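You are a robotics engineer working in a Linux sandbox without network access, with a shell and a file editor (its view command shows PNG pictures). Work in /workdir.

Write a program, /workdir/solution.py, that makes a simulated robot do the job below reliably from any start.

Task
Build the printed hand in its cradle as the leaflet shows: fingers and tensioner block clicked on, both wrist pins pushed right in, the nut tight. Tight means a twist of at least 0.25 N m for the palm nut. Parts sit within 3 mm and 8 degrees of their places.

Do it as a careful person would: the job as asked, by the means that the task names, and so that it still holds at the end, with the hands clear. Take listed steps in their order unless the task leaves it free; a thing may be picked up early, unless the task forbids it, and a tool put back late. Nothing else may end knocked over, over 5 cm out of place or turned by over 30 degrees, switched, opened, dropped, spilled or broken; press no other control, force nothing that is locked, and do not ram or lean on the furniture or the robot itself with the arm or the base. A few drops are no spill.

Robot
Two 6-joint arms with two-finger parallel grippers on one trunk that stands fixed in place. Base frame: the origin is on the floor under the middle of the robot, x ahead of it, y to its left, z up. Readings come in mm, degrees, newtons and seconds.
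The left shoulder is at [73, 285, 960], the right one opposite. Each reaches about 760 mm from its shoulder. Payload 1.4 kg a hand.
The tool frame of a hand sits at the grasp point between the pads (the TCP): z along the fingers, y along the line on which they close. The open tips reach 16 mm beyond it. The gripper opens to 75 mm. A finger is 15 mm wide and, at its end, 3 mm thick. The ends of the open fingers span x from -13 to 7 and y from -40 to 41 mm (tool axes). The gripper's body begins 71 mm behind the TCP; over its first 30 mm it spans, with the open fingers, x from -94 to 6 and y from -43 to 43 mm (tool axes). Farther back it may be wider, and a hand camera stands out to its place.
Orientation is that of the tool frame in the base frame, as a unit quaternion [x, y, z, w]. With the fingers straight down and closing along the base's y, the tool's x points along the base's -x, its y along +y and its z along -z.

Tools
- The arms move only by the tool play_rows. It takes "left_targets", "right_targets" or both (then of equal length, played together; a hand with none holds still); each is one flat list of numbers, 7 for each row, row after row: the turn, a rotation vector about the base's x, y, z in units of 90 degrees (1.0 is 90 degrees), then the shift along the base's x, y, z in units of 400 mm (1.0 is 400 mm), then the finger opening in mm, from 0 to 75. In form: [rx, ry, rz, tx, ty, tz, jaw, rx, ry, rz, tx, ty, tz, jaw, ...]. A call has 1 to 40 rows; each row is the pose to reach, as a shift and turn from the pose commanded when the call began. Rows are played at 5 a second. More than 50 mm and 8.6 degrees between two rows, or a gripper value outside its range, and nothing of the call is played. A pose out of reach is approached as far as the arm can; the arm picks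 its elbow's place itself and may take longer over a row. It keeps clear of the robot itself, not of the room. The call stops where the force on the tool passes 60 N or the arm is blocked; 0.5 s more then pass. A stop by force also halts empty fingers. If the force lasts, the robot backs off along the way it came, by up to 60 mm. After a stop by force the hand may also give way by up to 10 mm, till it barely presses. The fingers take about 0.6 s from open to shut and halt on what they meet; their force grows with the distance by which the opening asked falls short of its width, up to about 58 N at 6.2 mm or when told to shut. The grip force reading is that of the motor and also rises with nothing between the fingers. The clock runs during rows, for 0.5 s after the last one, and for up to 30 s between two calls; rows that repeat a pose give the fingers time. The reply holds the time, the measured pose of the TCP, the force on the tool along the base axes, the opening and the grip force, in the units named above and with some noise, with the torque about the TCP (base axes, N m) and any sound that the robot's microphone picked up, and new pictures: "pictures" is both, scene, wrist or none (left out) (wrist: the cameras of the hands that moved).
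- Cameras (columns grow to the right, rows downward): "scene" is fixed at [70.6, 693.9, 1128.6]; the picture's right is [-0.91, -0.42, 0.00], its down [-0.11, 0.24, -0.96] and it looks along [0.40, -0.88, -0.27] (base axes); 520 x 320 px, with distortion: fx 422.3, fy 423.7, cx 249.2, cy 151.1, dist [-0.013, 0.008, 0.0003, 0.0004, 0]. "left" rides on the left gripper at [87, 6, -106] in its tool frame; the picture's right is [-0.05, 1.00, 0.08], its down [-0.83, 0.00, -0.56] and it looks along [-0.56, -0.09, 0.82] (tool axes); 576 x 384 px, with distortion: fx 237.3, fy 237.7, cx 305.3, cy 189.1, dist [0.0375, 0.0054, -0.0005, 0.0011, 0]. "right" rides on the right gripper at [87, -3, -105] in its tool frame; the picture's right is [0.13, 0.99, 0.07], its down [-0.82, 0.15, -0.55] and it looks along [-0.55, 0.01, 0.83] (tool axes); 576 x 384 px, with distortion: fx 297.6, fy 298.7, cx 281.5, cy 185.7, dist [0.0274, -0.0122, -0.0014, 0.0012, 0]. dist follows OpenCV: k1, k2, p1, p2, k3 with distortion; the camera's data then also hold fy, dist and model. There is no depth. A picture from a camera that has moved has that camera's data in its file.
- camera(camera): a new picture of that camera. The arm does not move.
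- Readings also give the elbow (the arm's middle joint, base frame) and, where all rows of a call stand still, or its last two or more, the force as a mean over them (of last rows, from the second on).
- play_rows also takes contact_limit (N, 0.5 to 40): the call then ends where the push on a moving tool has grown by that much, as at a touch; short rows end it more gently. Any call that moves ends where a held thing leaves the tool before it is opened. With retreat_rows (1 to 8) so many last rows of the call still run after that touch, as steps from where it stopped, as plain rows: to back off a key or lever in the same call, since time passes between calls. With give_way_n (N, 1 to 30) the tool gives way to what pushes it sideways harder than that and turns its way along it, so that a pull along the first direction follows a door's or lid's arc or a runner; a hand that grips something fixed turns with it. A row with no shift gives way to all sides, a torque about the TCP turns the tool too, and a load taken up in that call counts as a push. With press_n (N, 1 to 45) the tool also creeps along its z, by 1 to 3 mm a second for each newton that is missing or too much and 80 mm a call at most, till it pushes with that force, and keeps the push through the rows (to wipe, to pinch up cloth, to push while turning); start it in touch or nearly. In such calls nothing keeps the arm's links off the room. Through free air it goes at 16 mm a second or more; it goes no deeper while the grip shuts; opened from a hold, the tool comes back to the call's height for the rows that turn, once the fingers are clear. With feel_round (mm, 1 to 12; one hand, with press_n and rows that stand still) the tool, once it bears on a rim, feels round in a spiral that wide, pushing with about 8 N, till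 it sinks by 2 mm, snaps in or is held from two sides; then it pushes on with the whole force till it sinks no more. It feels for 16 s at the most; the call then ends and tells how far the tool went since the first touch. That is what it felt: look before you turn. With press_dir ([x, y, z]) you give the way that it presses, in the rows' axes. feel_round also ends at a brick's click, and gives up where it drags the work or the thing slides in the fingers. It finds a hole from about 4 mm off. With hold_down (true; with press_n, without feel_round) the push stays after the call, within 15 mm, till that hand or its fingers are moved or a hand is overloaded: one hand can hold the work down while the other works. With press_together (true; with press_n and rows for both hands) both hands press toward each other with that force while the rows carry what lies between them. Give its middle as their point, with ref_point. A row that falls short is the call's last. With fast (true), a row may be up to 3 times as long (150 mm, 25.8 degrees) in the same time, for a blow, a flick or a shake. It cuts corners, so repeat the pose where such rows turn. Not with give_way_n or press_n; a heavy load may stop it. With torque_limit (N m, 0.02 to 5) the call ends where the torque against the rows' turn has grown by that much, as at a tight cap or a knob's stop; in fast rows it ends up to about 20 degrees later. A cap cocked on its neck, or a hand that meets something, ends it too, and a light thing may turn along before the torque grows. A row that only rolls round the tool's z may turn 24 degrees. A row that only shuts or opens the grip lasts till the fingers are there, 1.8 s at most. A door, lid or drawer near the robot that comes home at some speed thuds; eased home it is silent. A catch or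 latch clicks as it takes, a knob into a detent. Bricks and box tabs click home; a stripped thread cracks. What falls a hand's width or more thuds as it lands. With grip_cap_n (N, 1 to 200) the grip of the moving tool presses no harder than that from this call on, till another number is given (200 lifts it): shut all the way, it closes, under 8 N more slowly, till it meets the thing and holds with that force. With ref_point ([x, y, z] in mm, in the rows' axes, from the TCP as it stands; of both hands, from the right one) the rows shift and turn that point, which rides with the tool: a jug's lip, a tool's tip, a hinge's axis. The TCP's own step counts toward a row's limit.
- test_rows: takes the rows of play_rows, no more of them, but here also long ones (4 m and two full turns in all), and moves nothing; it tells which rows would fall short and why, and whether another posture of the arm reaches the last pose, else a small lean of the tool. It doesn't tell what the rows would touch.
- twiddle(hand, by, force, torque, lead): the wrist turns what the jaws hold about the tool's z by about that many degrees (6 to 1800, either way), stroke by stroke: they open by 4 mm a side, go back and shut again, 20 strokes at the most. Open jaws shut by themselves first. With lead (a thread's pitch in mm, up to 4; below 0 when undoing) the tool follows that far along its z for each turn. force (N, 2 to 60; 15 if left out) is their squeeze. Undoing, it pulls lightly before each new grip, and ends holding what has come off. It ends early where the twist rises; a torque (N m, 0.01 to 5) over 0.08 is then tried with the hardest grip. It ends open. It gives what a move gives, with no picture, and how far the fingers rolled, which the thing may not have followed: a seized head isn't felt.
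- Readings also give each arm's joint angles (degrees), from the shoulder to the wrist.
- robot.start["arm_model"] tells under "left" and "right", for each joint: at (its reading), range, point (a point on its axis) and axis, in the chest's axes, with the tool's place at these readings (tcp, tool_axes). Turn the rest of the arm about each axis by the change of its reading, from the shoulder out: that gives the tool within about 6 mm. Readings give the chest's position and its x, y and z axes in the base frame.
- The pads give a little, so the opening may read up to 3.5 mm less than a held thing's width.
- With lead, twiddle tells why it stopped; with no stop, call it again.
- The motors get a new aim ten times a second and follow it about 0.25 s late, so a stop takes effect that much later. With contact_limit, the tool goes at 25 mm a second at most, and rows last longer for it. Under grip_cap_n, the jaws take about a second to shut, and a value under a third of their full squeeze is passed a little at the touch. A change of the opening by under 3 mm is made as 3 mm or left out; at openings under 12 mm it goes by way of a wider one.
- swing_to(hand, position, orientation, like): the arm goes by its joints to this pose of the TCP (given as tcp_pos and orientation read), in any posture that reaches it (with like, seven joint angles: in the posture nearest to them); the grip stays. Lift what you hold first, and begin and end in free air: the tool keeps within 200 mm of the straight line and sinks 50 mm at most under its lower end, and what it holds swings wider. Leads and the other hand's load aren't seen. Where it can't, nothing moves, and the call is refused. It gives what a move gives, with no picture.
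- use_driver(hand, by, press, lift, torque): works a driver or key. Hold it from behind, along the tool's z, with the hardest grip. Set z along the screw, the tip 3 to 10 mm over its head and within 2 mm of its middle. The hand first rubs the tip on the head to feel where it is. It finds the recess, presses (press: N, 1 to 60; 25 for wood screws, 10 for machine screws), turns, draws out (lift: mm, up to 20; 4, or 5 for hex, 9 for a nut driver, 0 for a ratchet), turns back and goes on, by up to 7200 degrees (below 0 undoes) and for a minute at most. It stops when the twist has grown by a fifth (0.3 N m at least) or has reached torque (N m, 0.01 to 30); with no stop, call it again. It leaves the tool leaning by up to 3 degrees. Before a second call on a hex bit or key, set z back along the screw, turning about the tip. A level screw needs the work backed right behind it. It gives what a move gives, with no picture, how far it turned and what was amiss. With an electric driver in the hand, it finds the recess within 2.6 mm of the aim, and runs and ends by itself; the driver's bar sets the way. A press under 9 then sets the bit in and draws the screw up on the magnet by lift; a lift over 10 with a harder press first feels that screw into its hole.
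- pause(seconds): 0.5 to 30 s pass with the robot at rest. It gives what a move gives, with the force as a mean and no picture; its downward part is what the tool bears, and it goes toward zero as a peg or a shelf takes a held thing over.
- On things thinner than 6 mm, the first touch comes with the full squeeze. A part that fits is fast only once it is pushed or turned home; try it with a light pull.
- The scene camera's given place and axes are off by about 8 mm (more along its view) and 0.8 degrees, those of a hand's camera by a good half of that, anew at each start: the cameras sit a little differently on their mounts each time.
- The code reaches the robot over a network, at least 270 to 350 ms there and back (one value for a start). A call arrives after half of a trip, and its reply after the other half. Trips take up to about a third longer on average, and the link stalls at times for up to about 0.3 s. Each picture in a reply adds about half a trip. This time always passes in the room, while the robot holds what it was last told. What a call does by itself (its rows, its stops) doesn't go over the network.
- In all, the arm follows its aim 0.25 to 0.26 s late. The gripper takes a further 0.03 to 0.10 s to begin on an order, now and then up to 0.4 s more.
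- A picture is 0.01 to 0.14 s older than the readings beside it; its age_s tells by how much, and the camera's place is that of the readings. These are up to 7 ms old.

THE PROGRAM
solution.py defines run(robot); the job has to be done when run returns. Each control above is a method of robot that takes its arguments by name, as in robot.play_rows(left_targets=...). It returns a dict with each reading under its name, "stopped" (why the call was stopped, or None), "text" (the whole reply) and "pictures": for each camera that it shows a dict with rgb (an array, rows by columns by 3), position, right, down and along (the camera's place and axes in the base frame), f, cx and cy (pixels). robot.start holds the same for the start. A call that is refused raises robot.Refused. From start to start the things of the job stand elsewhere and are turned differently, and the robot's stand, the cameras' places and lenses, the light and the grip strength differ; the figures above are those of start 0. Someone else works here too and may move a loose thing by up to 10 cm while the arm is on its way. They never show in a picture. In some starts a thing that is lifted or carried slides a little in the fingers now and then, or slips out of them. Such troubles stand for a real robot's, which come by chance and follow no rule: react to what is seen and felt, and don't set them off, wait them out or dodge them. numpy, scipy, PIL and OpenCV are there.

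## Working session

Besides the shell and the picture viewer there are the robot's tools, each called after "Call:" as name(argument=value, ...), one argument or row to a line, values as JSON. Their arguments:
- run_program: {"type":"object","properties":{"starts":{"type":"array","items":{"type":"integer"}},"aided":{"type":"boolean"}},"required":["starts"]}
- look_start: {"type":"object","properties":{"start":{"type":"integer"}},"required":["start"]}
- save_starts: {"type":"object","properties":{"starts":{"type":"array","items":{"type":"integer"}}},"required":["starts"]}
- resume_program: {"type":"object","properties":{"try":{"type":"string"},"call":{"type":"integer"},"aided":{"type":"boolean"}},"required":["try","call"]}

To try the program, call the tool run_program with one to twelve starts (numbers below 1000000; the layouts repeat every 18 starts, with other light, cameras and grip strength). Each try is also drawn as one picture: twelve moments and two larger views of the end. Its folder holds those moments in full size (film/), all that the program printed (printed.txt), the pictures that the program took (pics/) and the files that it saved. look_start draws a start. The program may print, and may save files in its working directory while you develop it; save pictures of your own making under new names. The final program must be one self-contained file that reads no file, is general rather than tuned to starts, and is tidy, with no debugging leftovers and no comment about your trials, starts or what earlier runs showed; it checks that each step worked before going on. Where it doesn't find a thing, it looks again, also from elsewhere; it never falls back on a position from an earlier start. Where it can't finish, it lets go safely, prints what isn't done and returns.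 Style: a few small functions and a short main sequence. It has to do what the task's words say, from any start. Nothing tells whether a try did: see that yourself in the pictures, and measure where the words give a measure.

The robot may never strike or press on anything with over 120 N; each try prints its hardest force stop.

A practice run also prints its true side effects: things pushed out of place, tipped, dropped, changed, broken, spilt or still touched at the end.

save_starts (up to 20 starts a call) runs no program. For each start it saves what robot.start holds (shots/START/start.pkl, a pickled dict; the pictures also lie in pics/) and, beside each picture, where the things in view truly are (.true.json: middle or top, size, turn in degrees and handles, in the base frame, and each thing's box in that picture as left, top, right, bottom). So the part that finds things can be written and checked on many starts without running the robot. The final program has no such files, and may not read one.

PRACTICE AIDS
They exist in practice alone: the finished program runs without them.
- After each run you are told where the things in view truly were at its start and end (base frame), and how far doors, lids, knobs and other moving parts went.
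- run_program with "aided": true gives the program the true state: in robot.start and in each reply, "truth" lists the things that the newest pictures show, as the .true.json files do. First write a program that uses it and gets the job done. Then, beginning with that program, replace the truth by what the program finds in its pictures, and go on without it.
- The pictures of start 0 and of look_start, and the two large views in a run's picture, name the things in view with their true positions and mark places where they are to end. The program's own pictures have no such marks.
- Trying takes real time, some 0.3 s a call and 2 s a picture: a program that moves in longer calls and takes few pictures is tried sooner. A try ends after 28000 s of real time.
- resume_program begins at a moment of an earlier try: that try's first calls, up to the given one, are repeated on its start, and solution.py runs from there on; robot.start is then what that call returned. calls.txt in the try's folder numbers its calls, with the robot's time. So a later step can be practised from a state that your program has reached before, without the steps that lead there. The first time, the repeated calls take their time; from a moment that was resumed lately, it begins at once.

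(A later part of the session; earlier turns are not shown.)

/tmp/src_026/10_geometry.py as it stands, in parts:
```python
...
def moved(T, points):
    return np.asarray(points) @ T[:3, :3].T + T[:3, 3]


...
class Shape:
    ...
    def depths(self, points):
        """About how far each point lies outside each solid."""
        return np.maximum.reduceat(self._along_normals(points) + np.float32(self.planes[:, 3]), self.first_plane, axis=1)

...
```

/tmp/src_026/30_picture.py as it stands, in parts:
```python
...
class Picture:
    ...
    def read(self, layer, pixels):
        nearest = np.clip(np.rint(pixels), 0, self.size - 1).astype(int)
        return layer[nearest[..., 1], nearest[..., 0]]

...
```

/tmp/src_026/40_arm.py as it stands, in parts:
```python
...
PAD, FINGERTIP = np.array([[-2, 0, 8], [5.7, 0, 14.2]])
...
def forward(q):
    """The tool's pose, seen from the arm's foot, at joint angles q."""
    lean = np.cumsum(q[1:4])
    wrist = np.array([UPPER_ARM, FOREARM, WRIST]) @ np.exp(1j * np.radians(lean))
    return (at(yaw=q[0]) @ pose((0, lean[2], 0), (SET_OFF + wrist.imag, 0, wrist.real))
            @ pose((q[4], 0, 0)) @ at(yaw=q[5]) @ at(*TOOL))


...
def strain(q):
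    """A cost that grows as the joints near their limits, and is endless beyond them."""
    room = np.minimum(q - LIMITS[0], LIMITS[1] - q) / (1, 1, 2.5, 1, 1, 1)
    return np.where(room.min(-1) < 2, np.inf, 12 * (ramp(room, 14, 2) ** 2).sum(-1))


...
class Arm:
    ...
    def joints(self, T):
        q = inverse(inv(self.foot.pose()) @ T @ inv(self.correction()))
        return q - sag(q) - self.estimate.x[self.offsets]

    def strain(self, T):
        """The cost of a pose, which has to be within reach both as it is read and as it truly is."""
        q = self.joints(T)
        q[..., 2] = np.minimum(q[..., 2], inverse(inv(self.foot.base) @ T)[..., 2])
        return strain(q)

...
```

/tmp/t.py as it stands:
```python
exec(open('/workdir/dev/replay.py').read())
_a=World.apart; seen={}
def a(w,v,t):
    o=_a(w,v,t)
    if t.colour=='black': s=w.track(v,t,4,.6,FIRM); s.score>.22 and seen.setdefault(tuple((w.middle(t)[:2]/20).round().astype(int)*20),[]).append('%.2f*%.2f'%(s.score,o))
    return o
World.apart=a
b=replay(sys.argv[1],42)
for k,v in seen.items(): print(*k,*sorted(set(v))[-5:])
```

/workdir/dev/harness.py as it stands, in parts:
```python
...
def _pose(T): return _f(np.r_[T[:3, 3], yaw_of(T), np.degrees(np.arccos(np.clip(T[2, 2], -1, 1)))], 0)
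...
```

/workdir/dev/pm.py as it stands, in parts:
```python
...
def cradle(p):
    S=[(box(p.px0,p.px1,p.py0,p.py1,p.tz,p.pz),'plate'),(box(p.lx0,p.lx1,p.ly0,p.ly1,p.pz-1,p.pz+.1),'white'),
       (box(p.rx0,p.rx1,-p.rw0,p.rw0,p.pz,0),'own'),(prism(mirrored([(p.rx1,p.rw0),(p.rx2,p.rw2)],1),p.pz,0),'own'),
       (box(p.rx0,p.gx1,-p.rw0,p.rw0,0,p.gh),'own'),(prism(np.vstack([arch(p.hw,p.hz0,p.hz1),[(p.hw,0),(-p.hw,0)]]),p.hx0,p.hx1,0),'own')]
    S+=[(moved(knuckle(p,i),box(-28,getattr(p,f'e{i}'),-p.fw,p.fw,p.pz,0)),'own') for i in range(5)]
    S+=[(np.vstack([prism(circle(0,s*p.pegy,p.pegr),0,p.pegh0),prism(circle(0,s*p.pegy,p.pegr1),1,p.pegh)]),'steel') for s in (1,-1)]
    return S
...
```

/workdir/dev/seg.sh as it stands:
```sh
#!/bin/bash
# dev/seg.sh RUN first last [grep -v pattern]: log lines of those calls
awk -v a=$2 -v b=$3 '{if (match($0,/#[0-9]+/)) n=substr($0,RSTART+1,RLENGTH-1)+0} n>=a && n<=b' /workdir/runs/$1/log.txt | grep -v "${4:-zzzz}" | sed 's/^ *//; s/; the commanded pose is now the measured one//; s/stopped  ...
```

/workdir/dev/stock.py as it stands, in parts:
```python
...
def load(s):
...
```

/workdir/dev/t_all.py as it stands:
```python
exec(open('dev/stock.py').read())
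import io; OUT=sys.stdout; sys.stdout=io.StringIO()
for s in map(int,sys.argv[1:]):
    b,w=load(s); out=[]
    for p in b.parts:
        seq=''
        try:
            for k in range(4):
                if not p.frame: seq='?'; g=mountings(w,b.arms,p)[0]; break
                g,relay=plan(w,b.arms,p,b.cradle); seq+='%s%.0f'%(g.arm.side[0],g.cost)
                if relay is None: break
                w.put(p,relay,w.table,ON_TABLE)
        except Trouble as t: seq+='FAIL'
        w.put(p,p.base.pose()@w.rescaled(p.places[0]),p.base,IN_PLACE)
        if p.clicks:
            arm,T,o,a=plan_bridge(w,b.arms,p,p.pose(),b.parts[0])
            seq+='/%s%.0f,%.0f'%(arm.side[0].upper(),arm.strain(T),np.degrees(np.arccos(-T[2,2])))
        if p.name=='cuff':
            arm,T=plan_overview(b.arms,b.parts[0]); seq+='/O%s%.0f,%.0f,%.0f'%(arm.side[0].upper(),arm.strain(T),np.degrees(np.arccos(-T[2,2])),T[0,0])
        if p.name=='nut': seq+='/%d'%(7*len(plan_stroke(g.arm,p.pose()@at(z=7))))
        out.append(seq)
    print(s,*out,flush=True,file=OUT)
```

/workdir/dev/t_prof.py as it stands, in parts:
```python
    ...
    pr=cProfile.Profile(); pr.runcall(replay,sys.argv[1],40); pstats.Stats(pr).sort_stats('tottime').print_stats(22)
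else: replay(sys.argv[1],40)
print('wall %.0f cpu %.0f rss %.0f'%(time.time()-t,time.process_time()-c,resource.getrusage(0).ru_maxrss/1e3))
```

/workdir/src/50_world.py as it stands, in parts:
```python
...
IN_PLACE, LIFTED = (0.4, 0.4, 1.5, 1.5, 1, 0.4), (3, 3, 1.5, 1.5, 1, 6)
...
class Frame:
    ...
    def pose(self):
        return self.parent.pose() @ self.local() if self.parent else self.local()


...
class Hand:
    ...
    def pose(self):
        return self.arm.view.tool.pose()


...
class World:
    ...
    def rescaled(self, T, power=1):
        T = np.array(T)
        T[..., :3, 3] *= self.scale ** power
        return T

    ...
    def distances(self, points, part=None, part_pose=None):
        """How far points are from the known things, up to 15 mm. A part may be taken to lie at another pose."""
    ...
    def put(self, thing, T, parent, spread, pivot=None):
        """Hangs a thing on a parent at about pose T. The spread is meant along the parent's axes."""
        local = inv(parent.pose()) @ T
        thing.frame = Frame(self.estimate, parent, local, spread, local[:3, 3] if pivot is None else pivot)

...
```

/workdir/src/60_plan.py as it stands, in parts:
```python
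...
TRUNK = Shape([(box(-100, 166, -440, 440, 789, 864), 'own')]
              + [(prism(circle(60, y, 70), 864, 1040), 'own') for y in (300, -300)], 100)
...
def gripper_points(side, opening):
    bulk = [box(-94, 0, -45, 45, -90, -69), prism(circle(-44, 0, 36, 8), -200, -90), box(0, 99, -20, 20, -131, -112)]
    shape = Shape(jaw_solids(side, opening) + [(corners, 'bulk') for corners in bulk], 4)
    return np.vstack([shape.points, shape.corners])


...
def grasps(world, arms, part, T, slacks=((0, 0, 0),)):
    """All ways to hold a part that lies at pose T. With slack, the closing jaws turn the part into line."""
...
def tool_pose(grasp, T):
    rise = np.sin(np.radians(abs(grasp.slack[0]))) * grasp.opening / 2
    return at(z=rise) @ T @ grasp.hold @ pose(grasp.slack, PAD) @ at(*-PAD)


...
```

```bash
cd /workdir; grep -c "def apart" src/50_world.py; sed -i 's/replay(sys.argv\[1\],40)/replay(sys.argv[1],42)/' /tmp/t.py; (python3 /tmp/t.py 026_start55 > /tmp/o1 2>&1 &  python3 /tmp/t.py 026_start67 > /tmp/o2 2>&1; wait); cut -c1-200 /tmp/o1 /tmp/o2
```

```text
1
500 -200 0.48*0.95 0.48*0.97 0.50*1.00
160 -440 0.25*0.58 0.26*0.58
660 280 0.34*0.66 0.42*0.67
260 -60 0.23*0.84
640 280 0.30*0.66
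STOCK scale 0.939 level 742.9 [419 -330 761 1 0] [653 -339 743 -2 0] 0.49 0.34 0.45 0.44 0.38 0.43 0.41 0.44 0.47 0.47 0.43 0.37 0.73 0.53 0.67 0.43 0.42 0.43
#41 t=48 PLAN palm at [326 -104 743 -0 0] right cost 2 w 14 lean 6  
240 -320 0.45*0.77 0.47*0.77 0.50*1.00 0.57*0.99 0.60*0.99
240 -260 0.48*0.98 0.48*0.99 0.49*0.98 0.57*0.84 0.57*0.85
180 -480 0.25*0.35 0.27*0.35
```

```bash
cd /workdir && grep -n "PLAN purple tip\|PLAN tendon\|purple tip:\|tendon bar:\|NOT DONE" runs/022_start38/log.txt | cut -c1-170 | head -20; grep -n "PLAN cover\|cover:\|find cover" runs/022_start48/log.txt | cut -c1-170 | head; time python3 dev/t_all.py 20
```

```text
225:NOT DONE orange tip
358:NOT DONE red tip
359:#1217 t=284 PLAN purple tip at [183 -331 747 -1 1] right cost 57 w 14 lean 6 (-12, 0, -20) relay [342 -188 747 45 0]
363:#1225 t=294 PLAN purple tip at [184 -332 747 -2 0] right cost 69 w 36 lean -36 (-12, 0, 0) relay [342 -188 747 45 0]
367:purple tip: the hand was held up
370:#1244 t=304 PLAN purple tip at [181 -331 747 -1 0] right cost 42 w 36 lean 12 (12, 0, 0) relay [342 -188 747 45 0]
373:purple tip: the hand was held up
375:#1254 t=314 PLAN purple tip at [174 -329 747 7 0] right cost 51 w 14 lean 6 (-12, 0, -20) relay [342 -188 747 45 0]
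379:#1263 t=324 PLAN purple tip at [175 -330 747 7 0] right cost 47 w 14 lean 6 (-12, 0, -20) relay [342 -188 747 45 0]
382:purple tip: the hand was held up
385:purple tip: it cannot be reached
388:purple tip: it cannot be reached
389:NOT DONE purple tip
390:#1290 t=332 PLAN tendon bar at [359 -468 747 -167 1] right cost 5 w 43 lean 18  
394:#1298 t=335 PLAN tendon bar at [419 -464 747 79 0] right cost 3 w 43 lean 18  
397:tendon bar: the hand was held up
399:#1320 t=341 PLAN tendon bar at [418 -466 753 107 90] right cost 9 w 43 lean -18  relay [410 -500 749 30 23]
403:tendon bar: the hand was held up
405:#1351 t=349 PLAN tendon bar at [415 -454 753 98 90] right cost 24 w 43 lean -18  relay [410 -500 749 15 23]
409:tendon bar: the hand was held up
219:#815 t=160 PLAN cover at [664 142 745 122 1] left cost 20 w 65 lean 48  relay [364 60 745 180 0]
221:  #821 find cover 1v 0.61 [716 133 745 121 0] | true [9.9 -1.0 -1.1] 31 0
222:cover: it cannot be reached
223:  #825 find cover 1v 0.61 [752 128 745 121 0] | true [1.8 0.4 -1.1] 31 0
224:cover: it cannot be reached
225:  #829 find cover 1v 0.61 [752 128 745 121 1] | true [1.6 0.4 -1.1] 31 0
226:cover: it cannot be reached
227:  #833 find cover 1v 0.61 [752 127 745 121 1] | true [1.0 0.6 -1.1] 31 0
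228:cover: it cannot be reached
229:  #837 find cover 1v 0.61 [752 128 745 121 1] | true [1.3 0.3 -1.1] 31 0
20 r7 r6r2/R0,15 r3/R0,15 r2/R0,15 l0r2/R0,15 r3/R0,9 r0r2/R0,15 l0r2/R0,15 r2/R0,15 r2/R0,15 FAIL/R0,9 r4 r5 r1/238 r6/OR0,0,-1 r2 r2 r2/R0,9
real	0m16.042s
user	0m16.188s
sys	0m0.056s
```

```bash
cd /workdir && sed -n '/def blockers/,$p' dev/stock.py | tail -8; cat > /tmp/t.py <<'E'
exec(open('dev/stock.py').read())
b,w=load(20); p=b.parts[10]; T=p.pose(); print(p.name,_pose(T),_pose(b.cradle.pose()),w.level,w.scale)
for k in (0,10):
  for q in b.parts[:k]: w.put(q,q.base.pose()@w.rescaled(q.places[0]),q.base,IN_PLACE)
  out=[]
  slacks=[(r,0,y) for r in (-24,-12,0,12,24) for y in (-40,-20,0,20,40)]
  for g in grasps(w,b.arms,p,T,slacks):
    P=tool_pose(g,T); st=g.arm.strain(P)
    if st<1e9:
        pts=gripper_points(g.arm.side,round(g.opening+7)); al=.05*norm((pts-PAD)*(1,.3,1),axis=1); M=moved(P,pts)
        rd=moved(g.arm.foot.base@forward(g.arm.joints(P)),pts); d=w.distances(M,p,T)-al
        out.append((min(d.min(),TRUNK.depths(np.vstack([M,rd])).min()/3),g.arm.side,round(g.width),g.slack,round(np.degrees(np.arcsin(-(T@g.hold)[2,0]))),round(float(st)),'things %.1f'%d.min(),pts[d.argmin()].round(),'trunk %.1f %.1f'%(TRUNK.depths(M).min(),TRUNK.depths(rd).min()),'table %.1f'%(M[:,2]-w.level+6-al).min()))
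  for o in sorted(out,key=lambda o:-o[0])[:8]: print('%.1f'%o[0],*o[1:])
  print()
E
python3 /tmp/t.py; W=200 dev/seg.sh 022_start38 1225 1275 | head -24
```

```text
    out.sort(key=lambda o:-o[0]); things=w.things
    for c,st,g,P in out[:n]:
        w.things=[]; who=[('table/trunk',round(clearance(w,g.arm,P,g.width+gap,p,T),1))]
        for t in things:
            w.things=[t]; r=clearance(w,g.arm,P,g.width+gap,p,T)
            if r<min(1,who[0][1]-.06): who.append((t.name,round(r,1)))
        w.things=things
        print('  ',g.arm.side,'w%.0f'%g.width,g.slack,'z',P[:3,2].round(2),'x',P[:3,0].round(2),'st %.0f'%st,g.arm.joints(P).round(),[(a,float(x)) for a,x in who])
purple tip [184 -331 749 -1 0] [343 -350 766 -3 0] 749.0629719372698 0.8751862367043993
-2.6 right 14 (12, 0, -40) 0 6 things -2.6 [-36. -29. -20.] trunk -2.1 -0.9 table 7.4
-2.7 right 14 (24, 0, 20) 0 2 things -2.6 [-24.  20.  -5.] trunk -8.2 -3.3 table 6.1
-2.8 right 14 (-12, 0, -40) 12 7 things -0.8 [-39. -30. -22.] trunk -8.3 -7.1 table 10.3
-3.0 right 36 (-12, 0, 0) 6 3 things -3.0 [ -4. -24.  14.] trunk -2.4 -2.5 table 6.8
-3.0 right 36 (12, 0, 0) 30 3 things -3.0 [ 6. 24. 14.] trunk -1.3 0.1 table 7.4
-3.1 right 36 (12, 0, 0) 12 3 things -3.1 [-0. 24. 14.] trunk -1.7 -0.5 table 6.8
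-3.1 right 36 (-12, 0, 0) 12 3 things -3.1 [ -0. -24.  14.] trunk -2.5 -2.6 table 6.8
-3.2 right 36 (12, 0, 0) 0 2 things -3.2 [-8. 24. 13.] trunk -2.0 -0.6 table 6.7

-2.6 right 14 (12, 0, -40) 0 6 things -2.6 [-36. -29. -20.] trunk -2.1 -0.9 table 7.4
-2.7 right 14 (24, 0, 20) 0 2 things -2.6 [-24.  20.  -5.] trunk -8.2 -3.3 table 6.1
-2.8 right 14 (-12, 0, -40) 12 7 things -0.8 [-39. -30. -22.] trunk -8.3 -7.1 table 10.3
-3.0 right 36 (-12, 0, 0) 6 3 things -3.0 [ -4. -24.  14.] trunk -2.4 -2.5 table 6.8
-3.0 right 36 (12, 0, 0) 30 3 things -3.0 [ 6. 24. 14.] trunk -1.3 0.1 table 7.4
-3.1 right 36 (12, 0, 0) 12 3 things -3.1 [-0. 24. 14.] trunk -1.7 -0.5 table 6.8
-3.1 right 36 (-12, 0, 0) 12 3 things -3.1 [ -0. -24.  14.] trunk -2.5 -2.6 table 6.8
-3.2 right 36 (12, 0, 0) 0 2 things -3.2 [-8. 24. 13.] trunk -2.0 -0.6 table 6.7

#1225 find purple tip 3v 0.40 [184 -332 747 -2 0] | true [1.1 0.0 1.0] -137 0
#1225 t=294 PLAN purple tip at [184 -332 747 -2 0] right cost 69 w 36 lean -36 (-12, 0, 0) relay [342 -188 747 45 0]
#1228 confirm True e=0.62 c=0.53 lat 1.5 ray 0.1 rot 0.7 | true [2.3 -0.5 1.0] -137 0
#1232 confirm True e=0.70 c=0.35 lat 0.2 ray -2.2 rot 0.5 | true [2.3 -0.3 1.0] -137 0
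#1238 play_rows F=[-1.1, 5.8, 16.0] w=42.4 right hand out of reach, approached as far as the arm can: row 1 (row 1: the arm would meet the robot's body; short by 4.0 mm and 1.0 degrees)
purple tip: the hand was held up
#1241 play_rows F=[2.2, 2.8, 0.3] w=46.7 right hand out of reach, approached as far as the arm can: row 1 (row 1: the arm would meet the robot's body; short by 7.0 mm and 2.0 degrees)
#1244 find purple tip 1v 0.39 [181 -331 747 -1 0] | true [1.9 0.6 1.0] -137 0
#1244 t=304 PLAN purple tip at [181 -331 747 -1 0] right cost 42 w 36 lean 12 (12, 0, 0) relay [342 -188 747 45 0]
#1247 confirm True e=0.48 c=0.79 lat 9.9 ray 1.2 rot 7.1 | true [1.6 -0.3 1.0] -129 0
#1249 play_rows F=[-1.3, 0.4, 0.9] w=42.6 right hand out of reach, approached as far as the arm can: row 3 (row 3: the arm would meet the robot's body; short by 5.0 mm and 1.0 degrees)
purple tip: the hand was held up
#1254 find purple tip 1v 0.37 [174 -329 747 7 0] | true [1.7 -0.1 1.1] -129 0
#1254 t=314 PLAN purple tip at [174 -329 747 7 0] right cost 51 w 14 lean 6 (-12, 0, -20) relay [342 -188 747 45 0]
#1257 confirm False e=0.01 c=0.00 lat 7.2 ray -0.4 rot 0.7 | true [1.7 -0.2 1.1] -129 0
#1257 find purple tip 1v 0.19 NOT FOUND 
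#1263 find purple tip 3v 0.41 [175 -330 747 7 0] | true [0.4 0.3 1.0] -129 0
#1263 t=324 PLAN purple tip at [175 -330 747 7 0] right cost 47 w 14 lean 6 (-12, 0, -20) relay [342 -188 747 45 0]
#1266 confirm False e=0.06 c=0.00 lat 11.9 ray -3.8 rot 2.7 | true [0.3 0.3 1.0] -129 0
#1268 play_rows F=[-0.2, -0.8, 0.7] w=27.3 right hand out of reach, approached as far as the arm can: row 4 (row 4: the arm would meet the robot's body; short by 4.0 mm and 0.0 degrees)
purple tip: the hand was held up
#1273 find purple tip 1v 0.19 NOT FOUND 
```

```bash
cd /workdir && ls . src dev && wc -l src/* && cat src/70_task.py
```

```text
.:
__pycache__
data
dev
pics
runs
shots
solution.py
src
start0
v

dev:
base0.py
brief.py
brief.sh
build.sh
calls.py
caps.py
cmdtrack.py
crops.py
ed.py
fitgrip.py
fitkin.py
fitkin2.py
fitmodel.py
fitparts.py
fk.py
harness.py
harvest.py
hybrid.py
joints.py
jt.py
levels.py
lows.py
ortho.py
overlap.py
params.json
pics.py
pinlog.py
pins.py
plot.py
pm.py
recs.py
refit.py
rel.py
replay.py
seg.sh
sfm.py
sheet.py
snaps.py
stock.py
t_all.py
t_cover.py
t_detect.py
t_fall.py
t_plan.py
t_prof.py
t_reach.py
taps.py
tcp.py
views.py
watch.sh
x_body.py
x_bridge.py
x_click.py
x_dither.py
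x_fric.py
x_leaf.py
x_pin.py
x_survey.py

src:
10_geometry.py
20_shapes.py
30_picture.py
40_arm.py
50_world.py
60_plan.py
70_task.py
  194 src/10_geometry.py
  116 src/20_shapes.py
  106 src/30_picture.py
  251 src/40_arm.py
  358 src/50_world.py
  286 src/60_plan.py
  494 src/70_task.py
 1805 total
# ---------------------------------------------------------------- the job

# Where the fingers go for pictures of the table: bearing, distance and height from an arm's foot, roll and lean.
FIRST_LOOK = [(bearing, 390, -25, -90, 0) for bearing in (70, 45, 20, -5, -30)] + [
    (-45, 360, 0, 0, 15), (-20, 280, 0, 0, 0), (10, 380, 0, 0, 20), (60, 300, 0, 0, 2)]
SECOND_LOOK = [(60, 440, -60, 0, 15), (40, 560, -60, 0, 30), (10, 500, -60, -45, 15), (-10, 500, -60, 0, 30),
               (-30, 380, -60, -45, 15), (0, 260, -60, -45, 0), (30, 380, -60, 90, 0), (60, 500, -60, 90, 15)]
NUDGES = [(0, 0, 0), (0, 0, 0), (0.3, 0.8, 0.6), (0.3, -0.8, -0.6), (1.2, 0, -0.8), (-1, 0, 0.8)]
RIGHT_IN, DROOPING = 1.6, 3.4  # how far a wrist pin may stand out, and from where it has left the palm
SNUG, TIGHT = 0.33, 0.45  # N m as read, with the joints' friction; the nut has to withstand the one thrice or the other once


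class Builder:
    def __init__(self, robot):
        self.cradle = Thing('cradle', 'grey', cradle_solids(), 2.5)
        self.parts = kit(self.cradle)
        self.held, self.grasp, self.sounds = None, None, set()
        self.world = World([self.cradle, *self.parts])
        self.arms = [Arm(robot, side, self.world.estimate, self.sounds) for side in ('left', 'right')]
        for self.arm in self.arms:
            self.arm.find_camera(robot.start['pictures'][self.arm.side])

    def use(self, arm):
        """Hands the work to an arm; the other one makes way."""
        if arm is not self.arm:
            self.arm.park()
            self.arm = arm
            arm.steady()

    # Looking

    def survey(self, arm, stations):
        """Pictures of an arm's side of the table."""
        self.use(arm)
        views, sign, arm.jaw = [], np.sign(arm.foot.base[1, 3]), 75
        for bearing, distance, height, roll, lean in stations:
            T = at(yaw=sign * bearing) @ pose((0, 180 - lean, 0), (distance, 0, height)) @ at(yaw=-sign * roll)
            arm.travel(arm.real(inverse(T)))
            views.append(arm.photograph())
        return views

    def nearest_arms(self, spot):
        return sorted(self.arms, key=lambda arm: norm(arm.foot.base[:3, 3] - spot))

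    def circle_round(self, spot):
        """Pictures of a spot from three sides."""
        arm = self.nearest_arms(spot)[0]
        x, y, _ = (spot - arm.foot.base[:3, 3]) * np.sign(arm.foot.base[:3, 3])
        bearing, distance = np.degrees(np.arctan2(y, x)), np.clip(np.hypot(x, y), 240, 520)
        return self.survey(arm, [(bearing, distance, -60, roll, (distance - 220) / 10) for roll in (-70, 0, 70)])

    def take_stock(self):
        """Finds the cradle, the leaflet behind it, and the parts."""
        world = self.world
        views = [view for arm in self.arms for view in self.survey(arm, FIRST_LOOK)]
        world.calibrate(views, [part for part in self.parts if part.colour in FINGERS or part.name == 'cuff'])
        if not world.find_fixture(self.cradle, views, at(440, -50, world.level), (150, 450, 36)):
            raise Trouble('the cradle was not found')
        leaflet = Thing('leaflet', 'white', [(prism([(0, 0), (155, 277), (155, 0)], -218, 218, 1) / world.scale, 'own')], 6)
        world.find_fixture(leaflet, views, at(z=world.level - self.cradle.pose()[2, 3]) @ self.cradle.pose() @ at(230),
                           (64, 120, 12), False)
        world.things.append(leaflet)
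        for part in self.parts:
            part.frame = None
        plain_last = sorted(self.parts, key=lambda part: (part.least_score, 'orange' in part.name, 'tip' not in part.name))
        for part in [part for part in plain_last if not world.find(part, views, *self.work_area())]:
            if not self.look_closer(part, views):
                self.search(part, world.middle(self.cradle), [SECOND_LOOK])

    def work_area(self):
        return self.cradle.pose() @ at(85), (315, 660)

    def look_closer(self, part, views):
        """Goes to the clearest patches of a part's colour that no known thing accounts for. Tells whether it is there."""
        world = self.world
        spots = [spot for spot in world.spots(views, part, *self.work_area())[:20] if world.distances(spot[None]) > 10]
        return any(world.find(part, self.circle_round(spot), at(*spot), (80, 80)) for spot in spots[:2])

    def search(self, part, spot, rounds):
        """Looks for a part all over the table, beginning on the side of the given spot."""
        surveys = (self.survey(arm, stations) for arm in self.nearest_arms(spot) for stations in rounds)
        return any(self.world.find(part, views, *self.work_area()) or self.look_closer(part, views) for views in surveys)

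    def locate(self, part, spot):
        """Looks for a part round a spot, first in the latest picture, and failing that everywhere."""
        area = at(*spot), (130 + part.shape.radius,) * 2
        if not (self.world.find(part, [self.arm.view], *area) or self.world.find(part, self.circle_round(spot), *area)
                or self.search(part, spot, [SECOND_LOOK, FIRST_LOOK])):
            raise Trouble('it was not found')

    def look(self, skip=None):
        """Takes a picture and learns from the things in it that lie where they were."""
        world, view = self.world, self.arm.photograph()
        for thing in [self.cradle, *self.parts]:
            if thing.frame and thing is not skip:
                sighting = world.track(view, thing, 4 + 8 * view.stretch, 0.1 if thing.shape.radius > 60 else 0.4, FIRM)
                if sighting and sighting.edges > 0.3:
                    world.accept(sighting)
        world.estimate.solve()
        return view

    def doubt_hand(self, spread=IN_PLACE):
        """The parts that don't click have some play, so a touch may have moved them."""
        for part in self.parts:
            if part.mounted and not part.clicks:
                self.world.put(part, self.seat(part), part.base, spread)

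    def view_hand(self, T):
        self.arm.travel(T)
        self.doubt_hand()
        return self.look()

    def confirm(self, part):
        """Looks at a loose part from nearby. Tells whether it is seen to lie as was thought."""
        world, view = self.world, self.look(part)
        sighting = world.track(view, part, 7 + 5 * view.stretch, 0.2, FIRM)
        if not sighting or sighting.edges < 0.38 or sighting.colours < 0.1:
            return False
        highest = max(map(world.floor, moved(part.pose(), part.shape.skin[:20] * world.scale)))
        world.put(part, part.pose(), world.table, ON_CRADLE if part.touched and highest > world.level else ON_TABLE)
        world.accept(sighting)
        world.estimate.solve()
        return True

    def inspect_hold(self, part, anew=False):
        """Sees how the part sits in the fingers, and returns the tool's pose in the part's frame."""
        world, view = self.world, self.look(part)
        if self.arm.opening < self.grasp.width / 2:
            raise Trouble('it is not in the hand')
        sighting = world.track(view, part, 6, 0.1, FIRM)
        if sighting and sighting.edges > 0.3:
            slipped = not near(sighting.pose, world.seen_from(view, part.pose()), 6, 6)
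            if slipped or anew:
                world.put(part, part.pose(), Hand(self.arm), SLIPPED if slipped else GRIPPED, PAD)
            world.accept(sighting)
            world.estimate.solve()
        return inv(part.frame.local())

    def seat(self, part):
        """Where a part belongs, turned the way that is nearest to how it is now."""
        return min((part.base.pose() @ self.world.rescaled(place) for place in part.places),
                   key=lambda T: norm((T - part.pose())[:3, :3]))

    # Carrying

    def approach(self, part, grasp, sure):
        """Brings the open jaws round a part. Unless sure of its place, gives up if it is not seen there."""
        self.use(grasp.arm)
        arm, arm.jaw, T = grasp.arm, 75, tool_pose(grasp, part.pose())
        arm.travel(at(z=10) @ T @ at(*moved(inv(T), self.world.middle(part))[:2] - (8, 0), -55 - 0.4 * part.shape.radius))
        if not (self.confirm(part) or sure):
            return False
        arm.grip(grasp.opening)
        for _ in range(3):
            arm.settle(at(z=19) @ tool_pose(grasp, part.pose()), 4)
            before = inv(arm.tool()) @ part.pose()
            if not (self.confirm(part) or sure):
                return False
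            if near(before, inv(arm.tool()) @ part.pose(), 4, 10):
                break
        T, part.touched = tool_pose(grasp, part.pose()), True
        self.world.put(part, part.pose(), self.world.table, ON_TABLE)
        arm.settle(at(z=17) @ T, (2, 2, 5))
        arm.settle(T, 1.3)
        if (arm.tool() - T)[2, 3] > 4.5:
            raise Trouble('a finger came down on something')
        return True

    def seize(self, part, grasp):
        arm = self.arm
        held = inv(arm.tool()) @ part.pose() @ grasp.hold
        held = pose(twist(held)[:3] * Y, moved(held, PAD) * (1, 0, 1)) @ at(*-PAD) @ inv(grasp.hold)
        arm.grip(0)
        if abs(arm.opening + 1.5 - grasp.width) > 4:
            raise Trouble('the grip missed')
        self.held, self.grasp = part, grasp
        self.world.put(part, Hand(arm).pose() @ held, Hand(arm), GRIPPED, PAD)

    def lift(self, part):
        if near(self.arm.tool() @ part.frame.local(), self.seat(part), 14, 180):
            self.arm.glide(at(*part.base.pose()[:3, :3] @ part.entry) @ self.arm.tool())
        self.arm.rise(50)
        self.inspect_hold(part)

    def set_down(self, part, T):
        arm = self.arm
        arm.travel(at(z=50) @ T @ inv(part.frame.local()))
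        hold = self.inspect_hold(part, True)
        arm.settle(at(z=5) @ T @ hold, 2.5)
        arm.press(T @ hold)
        self.world.put(part, self.world.lying(part, T, part.rests), self.world.table, ON_TABLE)
        self.let_go(self.grasp.width + 12)

    def let_go(self, opening, height=50):
        self.grasp = None
        self.arm.grip(opening)
        self.arm.rise(height)

    def fetch(self, part):
        """Gets a part into a hand that can mount it, setting it down on the way where another grasp is needed."""
        world = self.world
        if not part.frame:
            self.locate(part, world.middle(self.cradle))
        sure = part.frame.parent is part.base
        for _ in range(8):
            (grasp, relay), spot = plan(world, self.arms, part, self.cradle), world.middle(part)
            if not self.approach(part, grasp, sure):
                self.locate(part, spot)
                sure = norm(world.middle(part) - spot) < 5
                continue
            self.seize(part, grasp)
            self.lift(part)
            if relay is None:
                return
            self.set_down(part, relay)
            sure = False
        raise Trouble('it could not be taken')

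    def recover(self, part):
        """After a mishap: lifts the hand clear, lays down what it still holds, and looks for the part afresh."""
        arm, world = self.arm, self.world
        if not self.grasp:
            arm.grip(arm.opening + 8)
        arm.rise(np.clip(world.level + 110 - arm.tool()[2, 3], 5, 60))
        if self.grasp and arm.opening > 2:
            self.set_down(part, plan_rest(world, arm, part, self.cradle))
        self.grasp = None
        arm.grip(75)
        if part.frame and part.frame.parent is not part.base:
            if self.confirm(part) and near(part.pose(), self.seat(part), 3.5, 8):
                self.count_in(part)
            else:
                self.locate(part, world.middle(part))

    # Joining

    def lower(self, part, nudge):
        """Lines a held part up with its place and brings it there. Returns how far off it comes to rest."""
        arm, way, start = self.arm, part.base.pose()[:3, :3] @ unit(part.entry), norm(part.entry) * self.world.scale + 3
        hold = at(*nudge) @ self.inspect_hold(part, True)
        arm.settle(at(*way * (start + 6)) @ self.seat(part) @ hold, 2)
        self.doubt_hand()
        hold = at(*nudge) @ self.inspect_hold(part)
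        arm.settle(at(*way * start) @ self.seat(part) @ hold, 0.7 + 1.3 * abs(way))
        arm.creep(self.seat(part) @ hold, way * start)
        self.doubt_hand()
        self.inspect_hold(part)
        return (part.pose() - self.seat(part))[:3, 3]

    def insert(self, part):
        entry = part.base.pose()[:3, :3] @ part.entry
        for nudge in NUDGES:
            off, way = self.lower(part, nudge), unit(entry)
            if 'snap' in self.sounds or off @ way < (4.5 if part.clicks else 3.5) and norm(np.cross(off, way)) < 2.7:
                return
            self.arm.press(at(*entry + way * (5 - off @ way)) @ self.arm.tool())
        raise Trouble('it did not go in')

    def mount(self, part):
        arm, world = self.arm, self.world
        poses = [part.base.pose() @ world.rescaled(at(*part.entry * 1.5) @ place) @ inv(part.frame.local()) for place in part.places]
        arm.travel(at(z=43) @ min(poses, key=lambda T: arm.strain(T) + abs(arm.joints(T)[5]) / 100))
        self.sounds.discard('snap')
        self.insert(part)
        arm.snap_in(range(12, part.clicks + 1, 10), [world.middle(part)])
        self.release(part)

    def count_in(self, part):
        part.mounted = True
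        self.world.put(part, self.seat(part), part.base, IN_PLACE)

    def release(self, part):
        self.count_in(part)
        self.let_go(self.grasp.width + 6)
        self.arm.grip(75)
        self.doubt_hand()
        self.look()

    # Fastening

    def bridge(self, part):
        """Presses a part on with the fingertips. Tells whether it snapped."""
        before = self.seat(part)
        arm, T, opening, points = plan_bridge(self.world, self.arms, part, before, self.parts[0])
        self.use(arm)
        self.sounds.discard('snap')
        arm.grip(opening)
        self.view_hand(at(z=35) @ T)
        change = self.seat(part) @ inv(before)
        arm.settle(at(z=8) @ change @ T, (1, 1, 3))
        arm.creep(change @ T, 7 * Z)
        arm.snap_in((25, 40, 52, 60) if len(points) > 1 else range(12, 63, 10), moved(change, points))
        arm.rise(40)
        return 'snap' in self.sounds

    def regrip(self, part):
        """Takes hold of a part where it sits on the hand."""
        options = [grasp for grasp in grasps(self.world, self.arms, part, part.pose()) if grasp.mounts]
        grasp, part.mounted = cheapest(feasible(self.world, part, part.pose(), options, 6, least_room=-3)), False
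        self.approach(part, grasp, True)
        self.seize(part, grasp)

    def tug(self, part):
        """Lifts a part a little. Tells whether the hand comes along."""
        self.regrip(part)
        start, before = self.arm.tool(), self.seat(part)
        self.arm.settle(at(z=6.5) @ start, (4, 4, 1.2))
        self.doubt_hand(LIFTED)
        self.look(part)
        rise = (self.seat(part) - before)[2, 3]
        self.arm.press(start, 4)
        self.arm.press(self.arm.tool())
        self.release(part)
        return rise > 3 or 'snap' in self.sounds

    def click_home(self, part):
        """Tells whether a part could be made to hold. What has popped off meanwhile is pressed on again."""
        snapped = 'snap' in self.sounds
        if 'pop' in self.sounds:
            self.sounds.clear()
            for other in self.parts:
                if other.colour in FINGERS and other.mounted and (snapped or other is not part):
                    self.bridge(other)
        return snapped or self.bridge(part) or self.bridge(part) or self.tug(part)

    def true_place(self, part):
        """Where a part of the cuff belongs when the cuff is in the middle of its play."""
        return self.seat(part.base) @ self.world.rescaled(part.places[0])

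    def gauge(self, view, pin):
        """How far a wrist pin is seen to stand out; endlessly if it has fallen off."""
        world, outs, trials = self.world, np.arange(-2.5, 11, 0.25), []
        poses = self.true_place(pin) @ [pose(-np.interp(out, (2, 5), (5.5, 12)) * Y, -0.5 * Z) @ at(-out) for out in outs]
        for roll in range(0, 60, 15):
            seen = world.seen_from(view, poses @ pose(roll * X))
            trials.append(view.agreement(pin.shape, seen, world.open_edges(view, pin, seen[14])[0], 0.3))
        scores = np.max(trials, axis=0)
        world.put(pin, poses[scores.argmax()], pin.base, FIRM)
        pin.score = scores.max()
        out = outs[scores.argmax()] if scores.max() > 0.19 else np.inf
        pin.done = out < RIGHT_IN
        return out

    def tap(self, part, face, climb):
        """Pushes a face of a part to its place with an opening finger, which moves more finely than the arm.

        The finger climbs as it goes, so that it doesn't wedge the part.
        """
        face = self.world.rescaled(face)
        _, arm, stance, *_ = plan_tap(self.world, self.arms, part, self.true_place(part), face @ pose(-climb * Y))
        self.use(arm)
        arm.jaw = 14
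        self.view_hand(at(z=45) @ self.true_place(part) @ stance)
        arm.settle(self.true_place(part) @ stance, 2)
        self.look(part)
        for short in (10.8, 7.2, 3.6, 0):
            T = inv(self.true_place(part) @ face) @ arm.tool() @ at(*FINGERTIP * Z)
            arm.grip(2 * abs(T[0, 3] / T[0, 1]) - 7 - short)
        self.let_go(14)

    def level(self, pin):
        """Raises the head of a wrist pin that hangs in the cuff alone, and slides it in."""
        self.regrip(pin)
        place = self.true_place(pin) @ pose(-3 * Y) @ at(-1)
        T, offset = place @ inv(pin.frame.local()), place[:3, 0] * (inv(place) @ self.arm.tool() @ pin.frame.local())[0, 3]
        self.arm.glide(at(*offset) @ T)
        self.arm.creep(T, offset)
        self.release(pin)

    def push_in(self, pin, out):
        if out == np.inf:
            pin.mounted = False
            self.locate(pin, self.world.middle(pin))
            self.add(pin)
        elif out > DROOPING:
            self.level(pin)
        else:
            self.tap(pin, at(-11.7, 0, -1.5), 22)

    def drive_home(self, pins):
        """Whatever shifts the cuff works the wrist pins out, so they are put back till both are seen to be right in."""
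        tapped = None
        for _ in range(32):
            arm, T = plan_overview(self.arms, self.parts[0])
            self.use(arm)
            arm.jaw = 75
            view = self.view_hand(T)
            outs = {pin: self.gauge(view, pin) for pin in pins}
            wanting = [pin for pin in pins if not pin.done and len(pin.mishaps) < 4]
            if not wanting:
                return
            pin = min(wanting, key=lambda pin: (outs[pin] > DROOPING, outs[pin] == np.inf, -outs[pin]))
            try:
                self.push_in(pin, outs[pin] + (pin is tapped))
                tapped = outs[pin] < DROOPING and pin
            except Trouble as trouble:
                self.note(pin, trouble)
                self.let_go(self.arm.opening + 8)

    def centre_cuff(self, block):
        """A cuff that is off along the hand skews the wrist pins. Tells whether it had to be pushed back."""
        off = (inv(self.seat(block.base)) @ block.base.pose())[0, 3]
        if abs(off) > 0.7:
            self.tap(block, at(yaw=180 * (off > 0)) @ at(-19.7, 0, 13), 14)
        return abs(off) > 0.7

    def wind(self, centre, width):
        """One stroke on the nut, in short steps once it resists. Returns the most torque that it withstood."""
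        arm, arm.jaw, poses = self.arm, width + 12, plan_stroke(self.arm, centre)
        arm.follow([arm.joints(at(z=16) @ poses[0])])
        arm.settle(at(z=13) @ poses[0], (1.5, 1.5, 4))
        arm.settle(poses[0], 1.2)
        arm.grip(0)
        torques, count = [0], 2
        while len(poses) and arm.opening > width - 5 and np.mean(torques[-2:]) < TIGHT:
            batch, poses = np.split(poses, [count])
            if arm.turn(batch, max(torques[-1] - 0.06, 0)) or not near(arm.tool(), batch[-1], 7, 20):
                break
            torques.append(arm.torque[2])
            count = 7 if torques[-1] < 0.14 else 2
        arm.press(arm.tool())
        self.let_go(width + 12, 16)
        return np.convolve(torques, (0.5, 0.5)).max()

    def screw(self, nut):
        """Runs the nut down its stud. Tells whether it got tight."""
        world, torques = self.world, []
        for _ in range(36):
            torques.append(self.wind(self.seat(nut) @ at(z=7), 24.8 * world.scale))
            self.doubt_hand()
            world.put(nut, self.seat(nut), nut.base, (0.3, 0.3, 30, 0.3, 0.3, 3))
            self.look()
            nut.places = [at(2.2, 0, np.clip((inv(nut.base.pose()) @ nut.pose())[2, 3] / world.scale, 30, 38))]
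            if torques[-1] >= TIGHT or sum(torque > SNUG for torque in torques) > 2:
                return True
        return False

    def fasten(self, part):
        """Makes a part fast where the leaflet asks for that."""
        if part.name == 'nut' and not self.screw(part):
            raise Trouble('it did not get tight')
        if part.clicks and not self.click_home(part):
            part.mounted = False
            raise Trouble('it did not click')

    def note(self, part, trouble):
        print(f'{part.name}: {trouble}')
        part.mishaps.append(self.arm.tool())

    def add(self, part):
        """Takes a part from wherever it lies and joins it to the hand, starting afresh after a mishap."""
        for attempt in range(5):
            try:
                if attempt:
                    self.recover(part)
                if not part.mounted:
                    self.fetch(part)
                    self.mount(part)
                self.fasten(part)
                part.done = True
                return
            except Trouble as trouble:
                self.note(part, trouble)
        raise Trouble(f'the {part.name} could not be put on')

    def withdraw(self):
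        """Lays down what is still held and takes both hands away from the work."""
        with contextlib.suppress(Trouble):
            if self.grasp:
                self.recover(self.held)
        for arm in self.arms:
            with contextlib.suppress(Trouble):
                arm.park()


def run(robot):
    builder = Builder(robot)
    *hand, block = builder.parts
    pins = hand[-2:]
    try:
        builder.take_stock()
        for part in hand:
            builder.add(part)
        builder.drive_home(pins)
        builder.add(block)
        builder.drive_home(pins)
        for _ in range(3):
            if builder.centre_cuff(block):
                builder.drive_home(pins)
    except Trouble as trouble:
        print(f'Stopped: {trouble}.')
    builder.withdraw()
    undone = [part.name for part in builder.parts if not part.done]
    print('Not done: ' + ', '.join(undone) if undone else 'The hand is built.')
```

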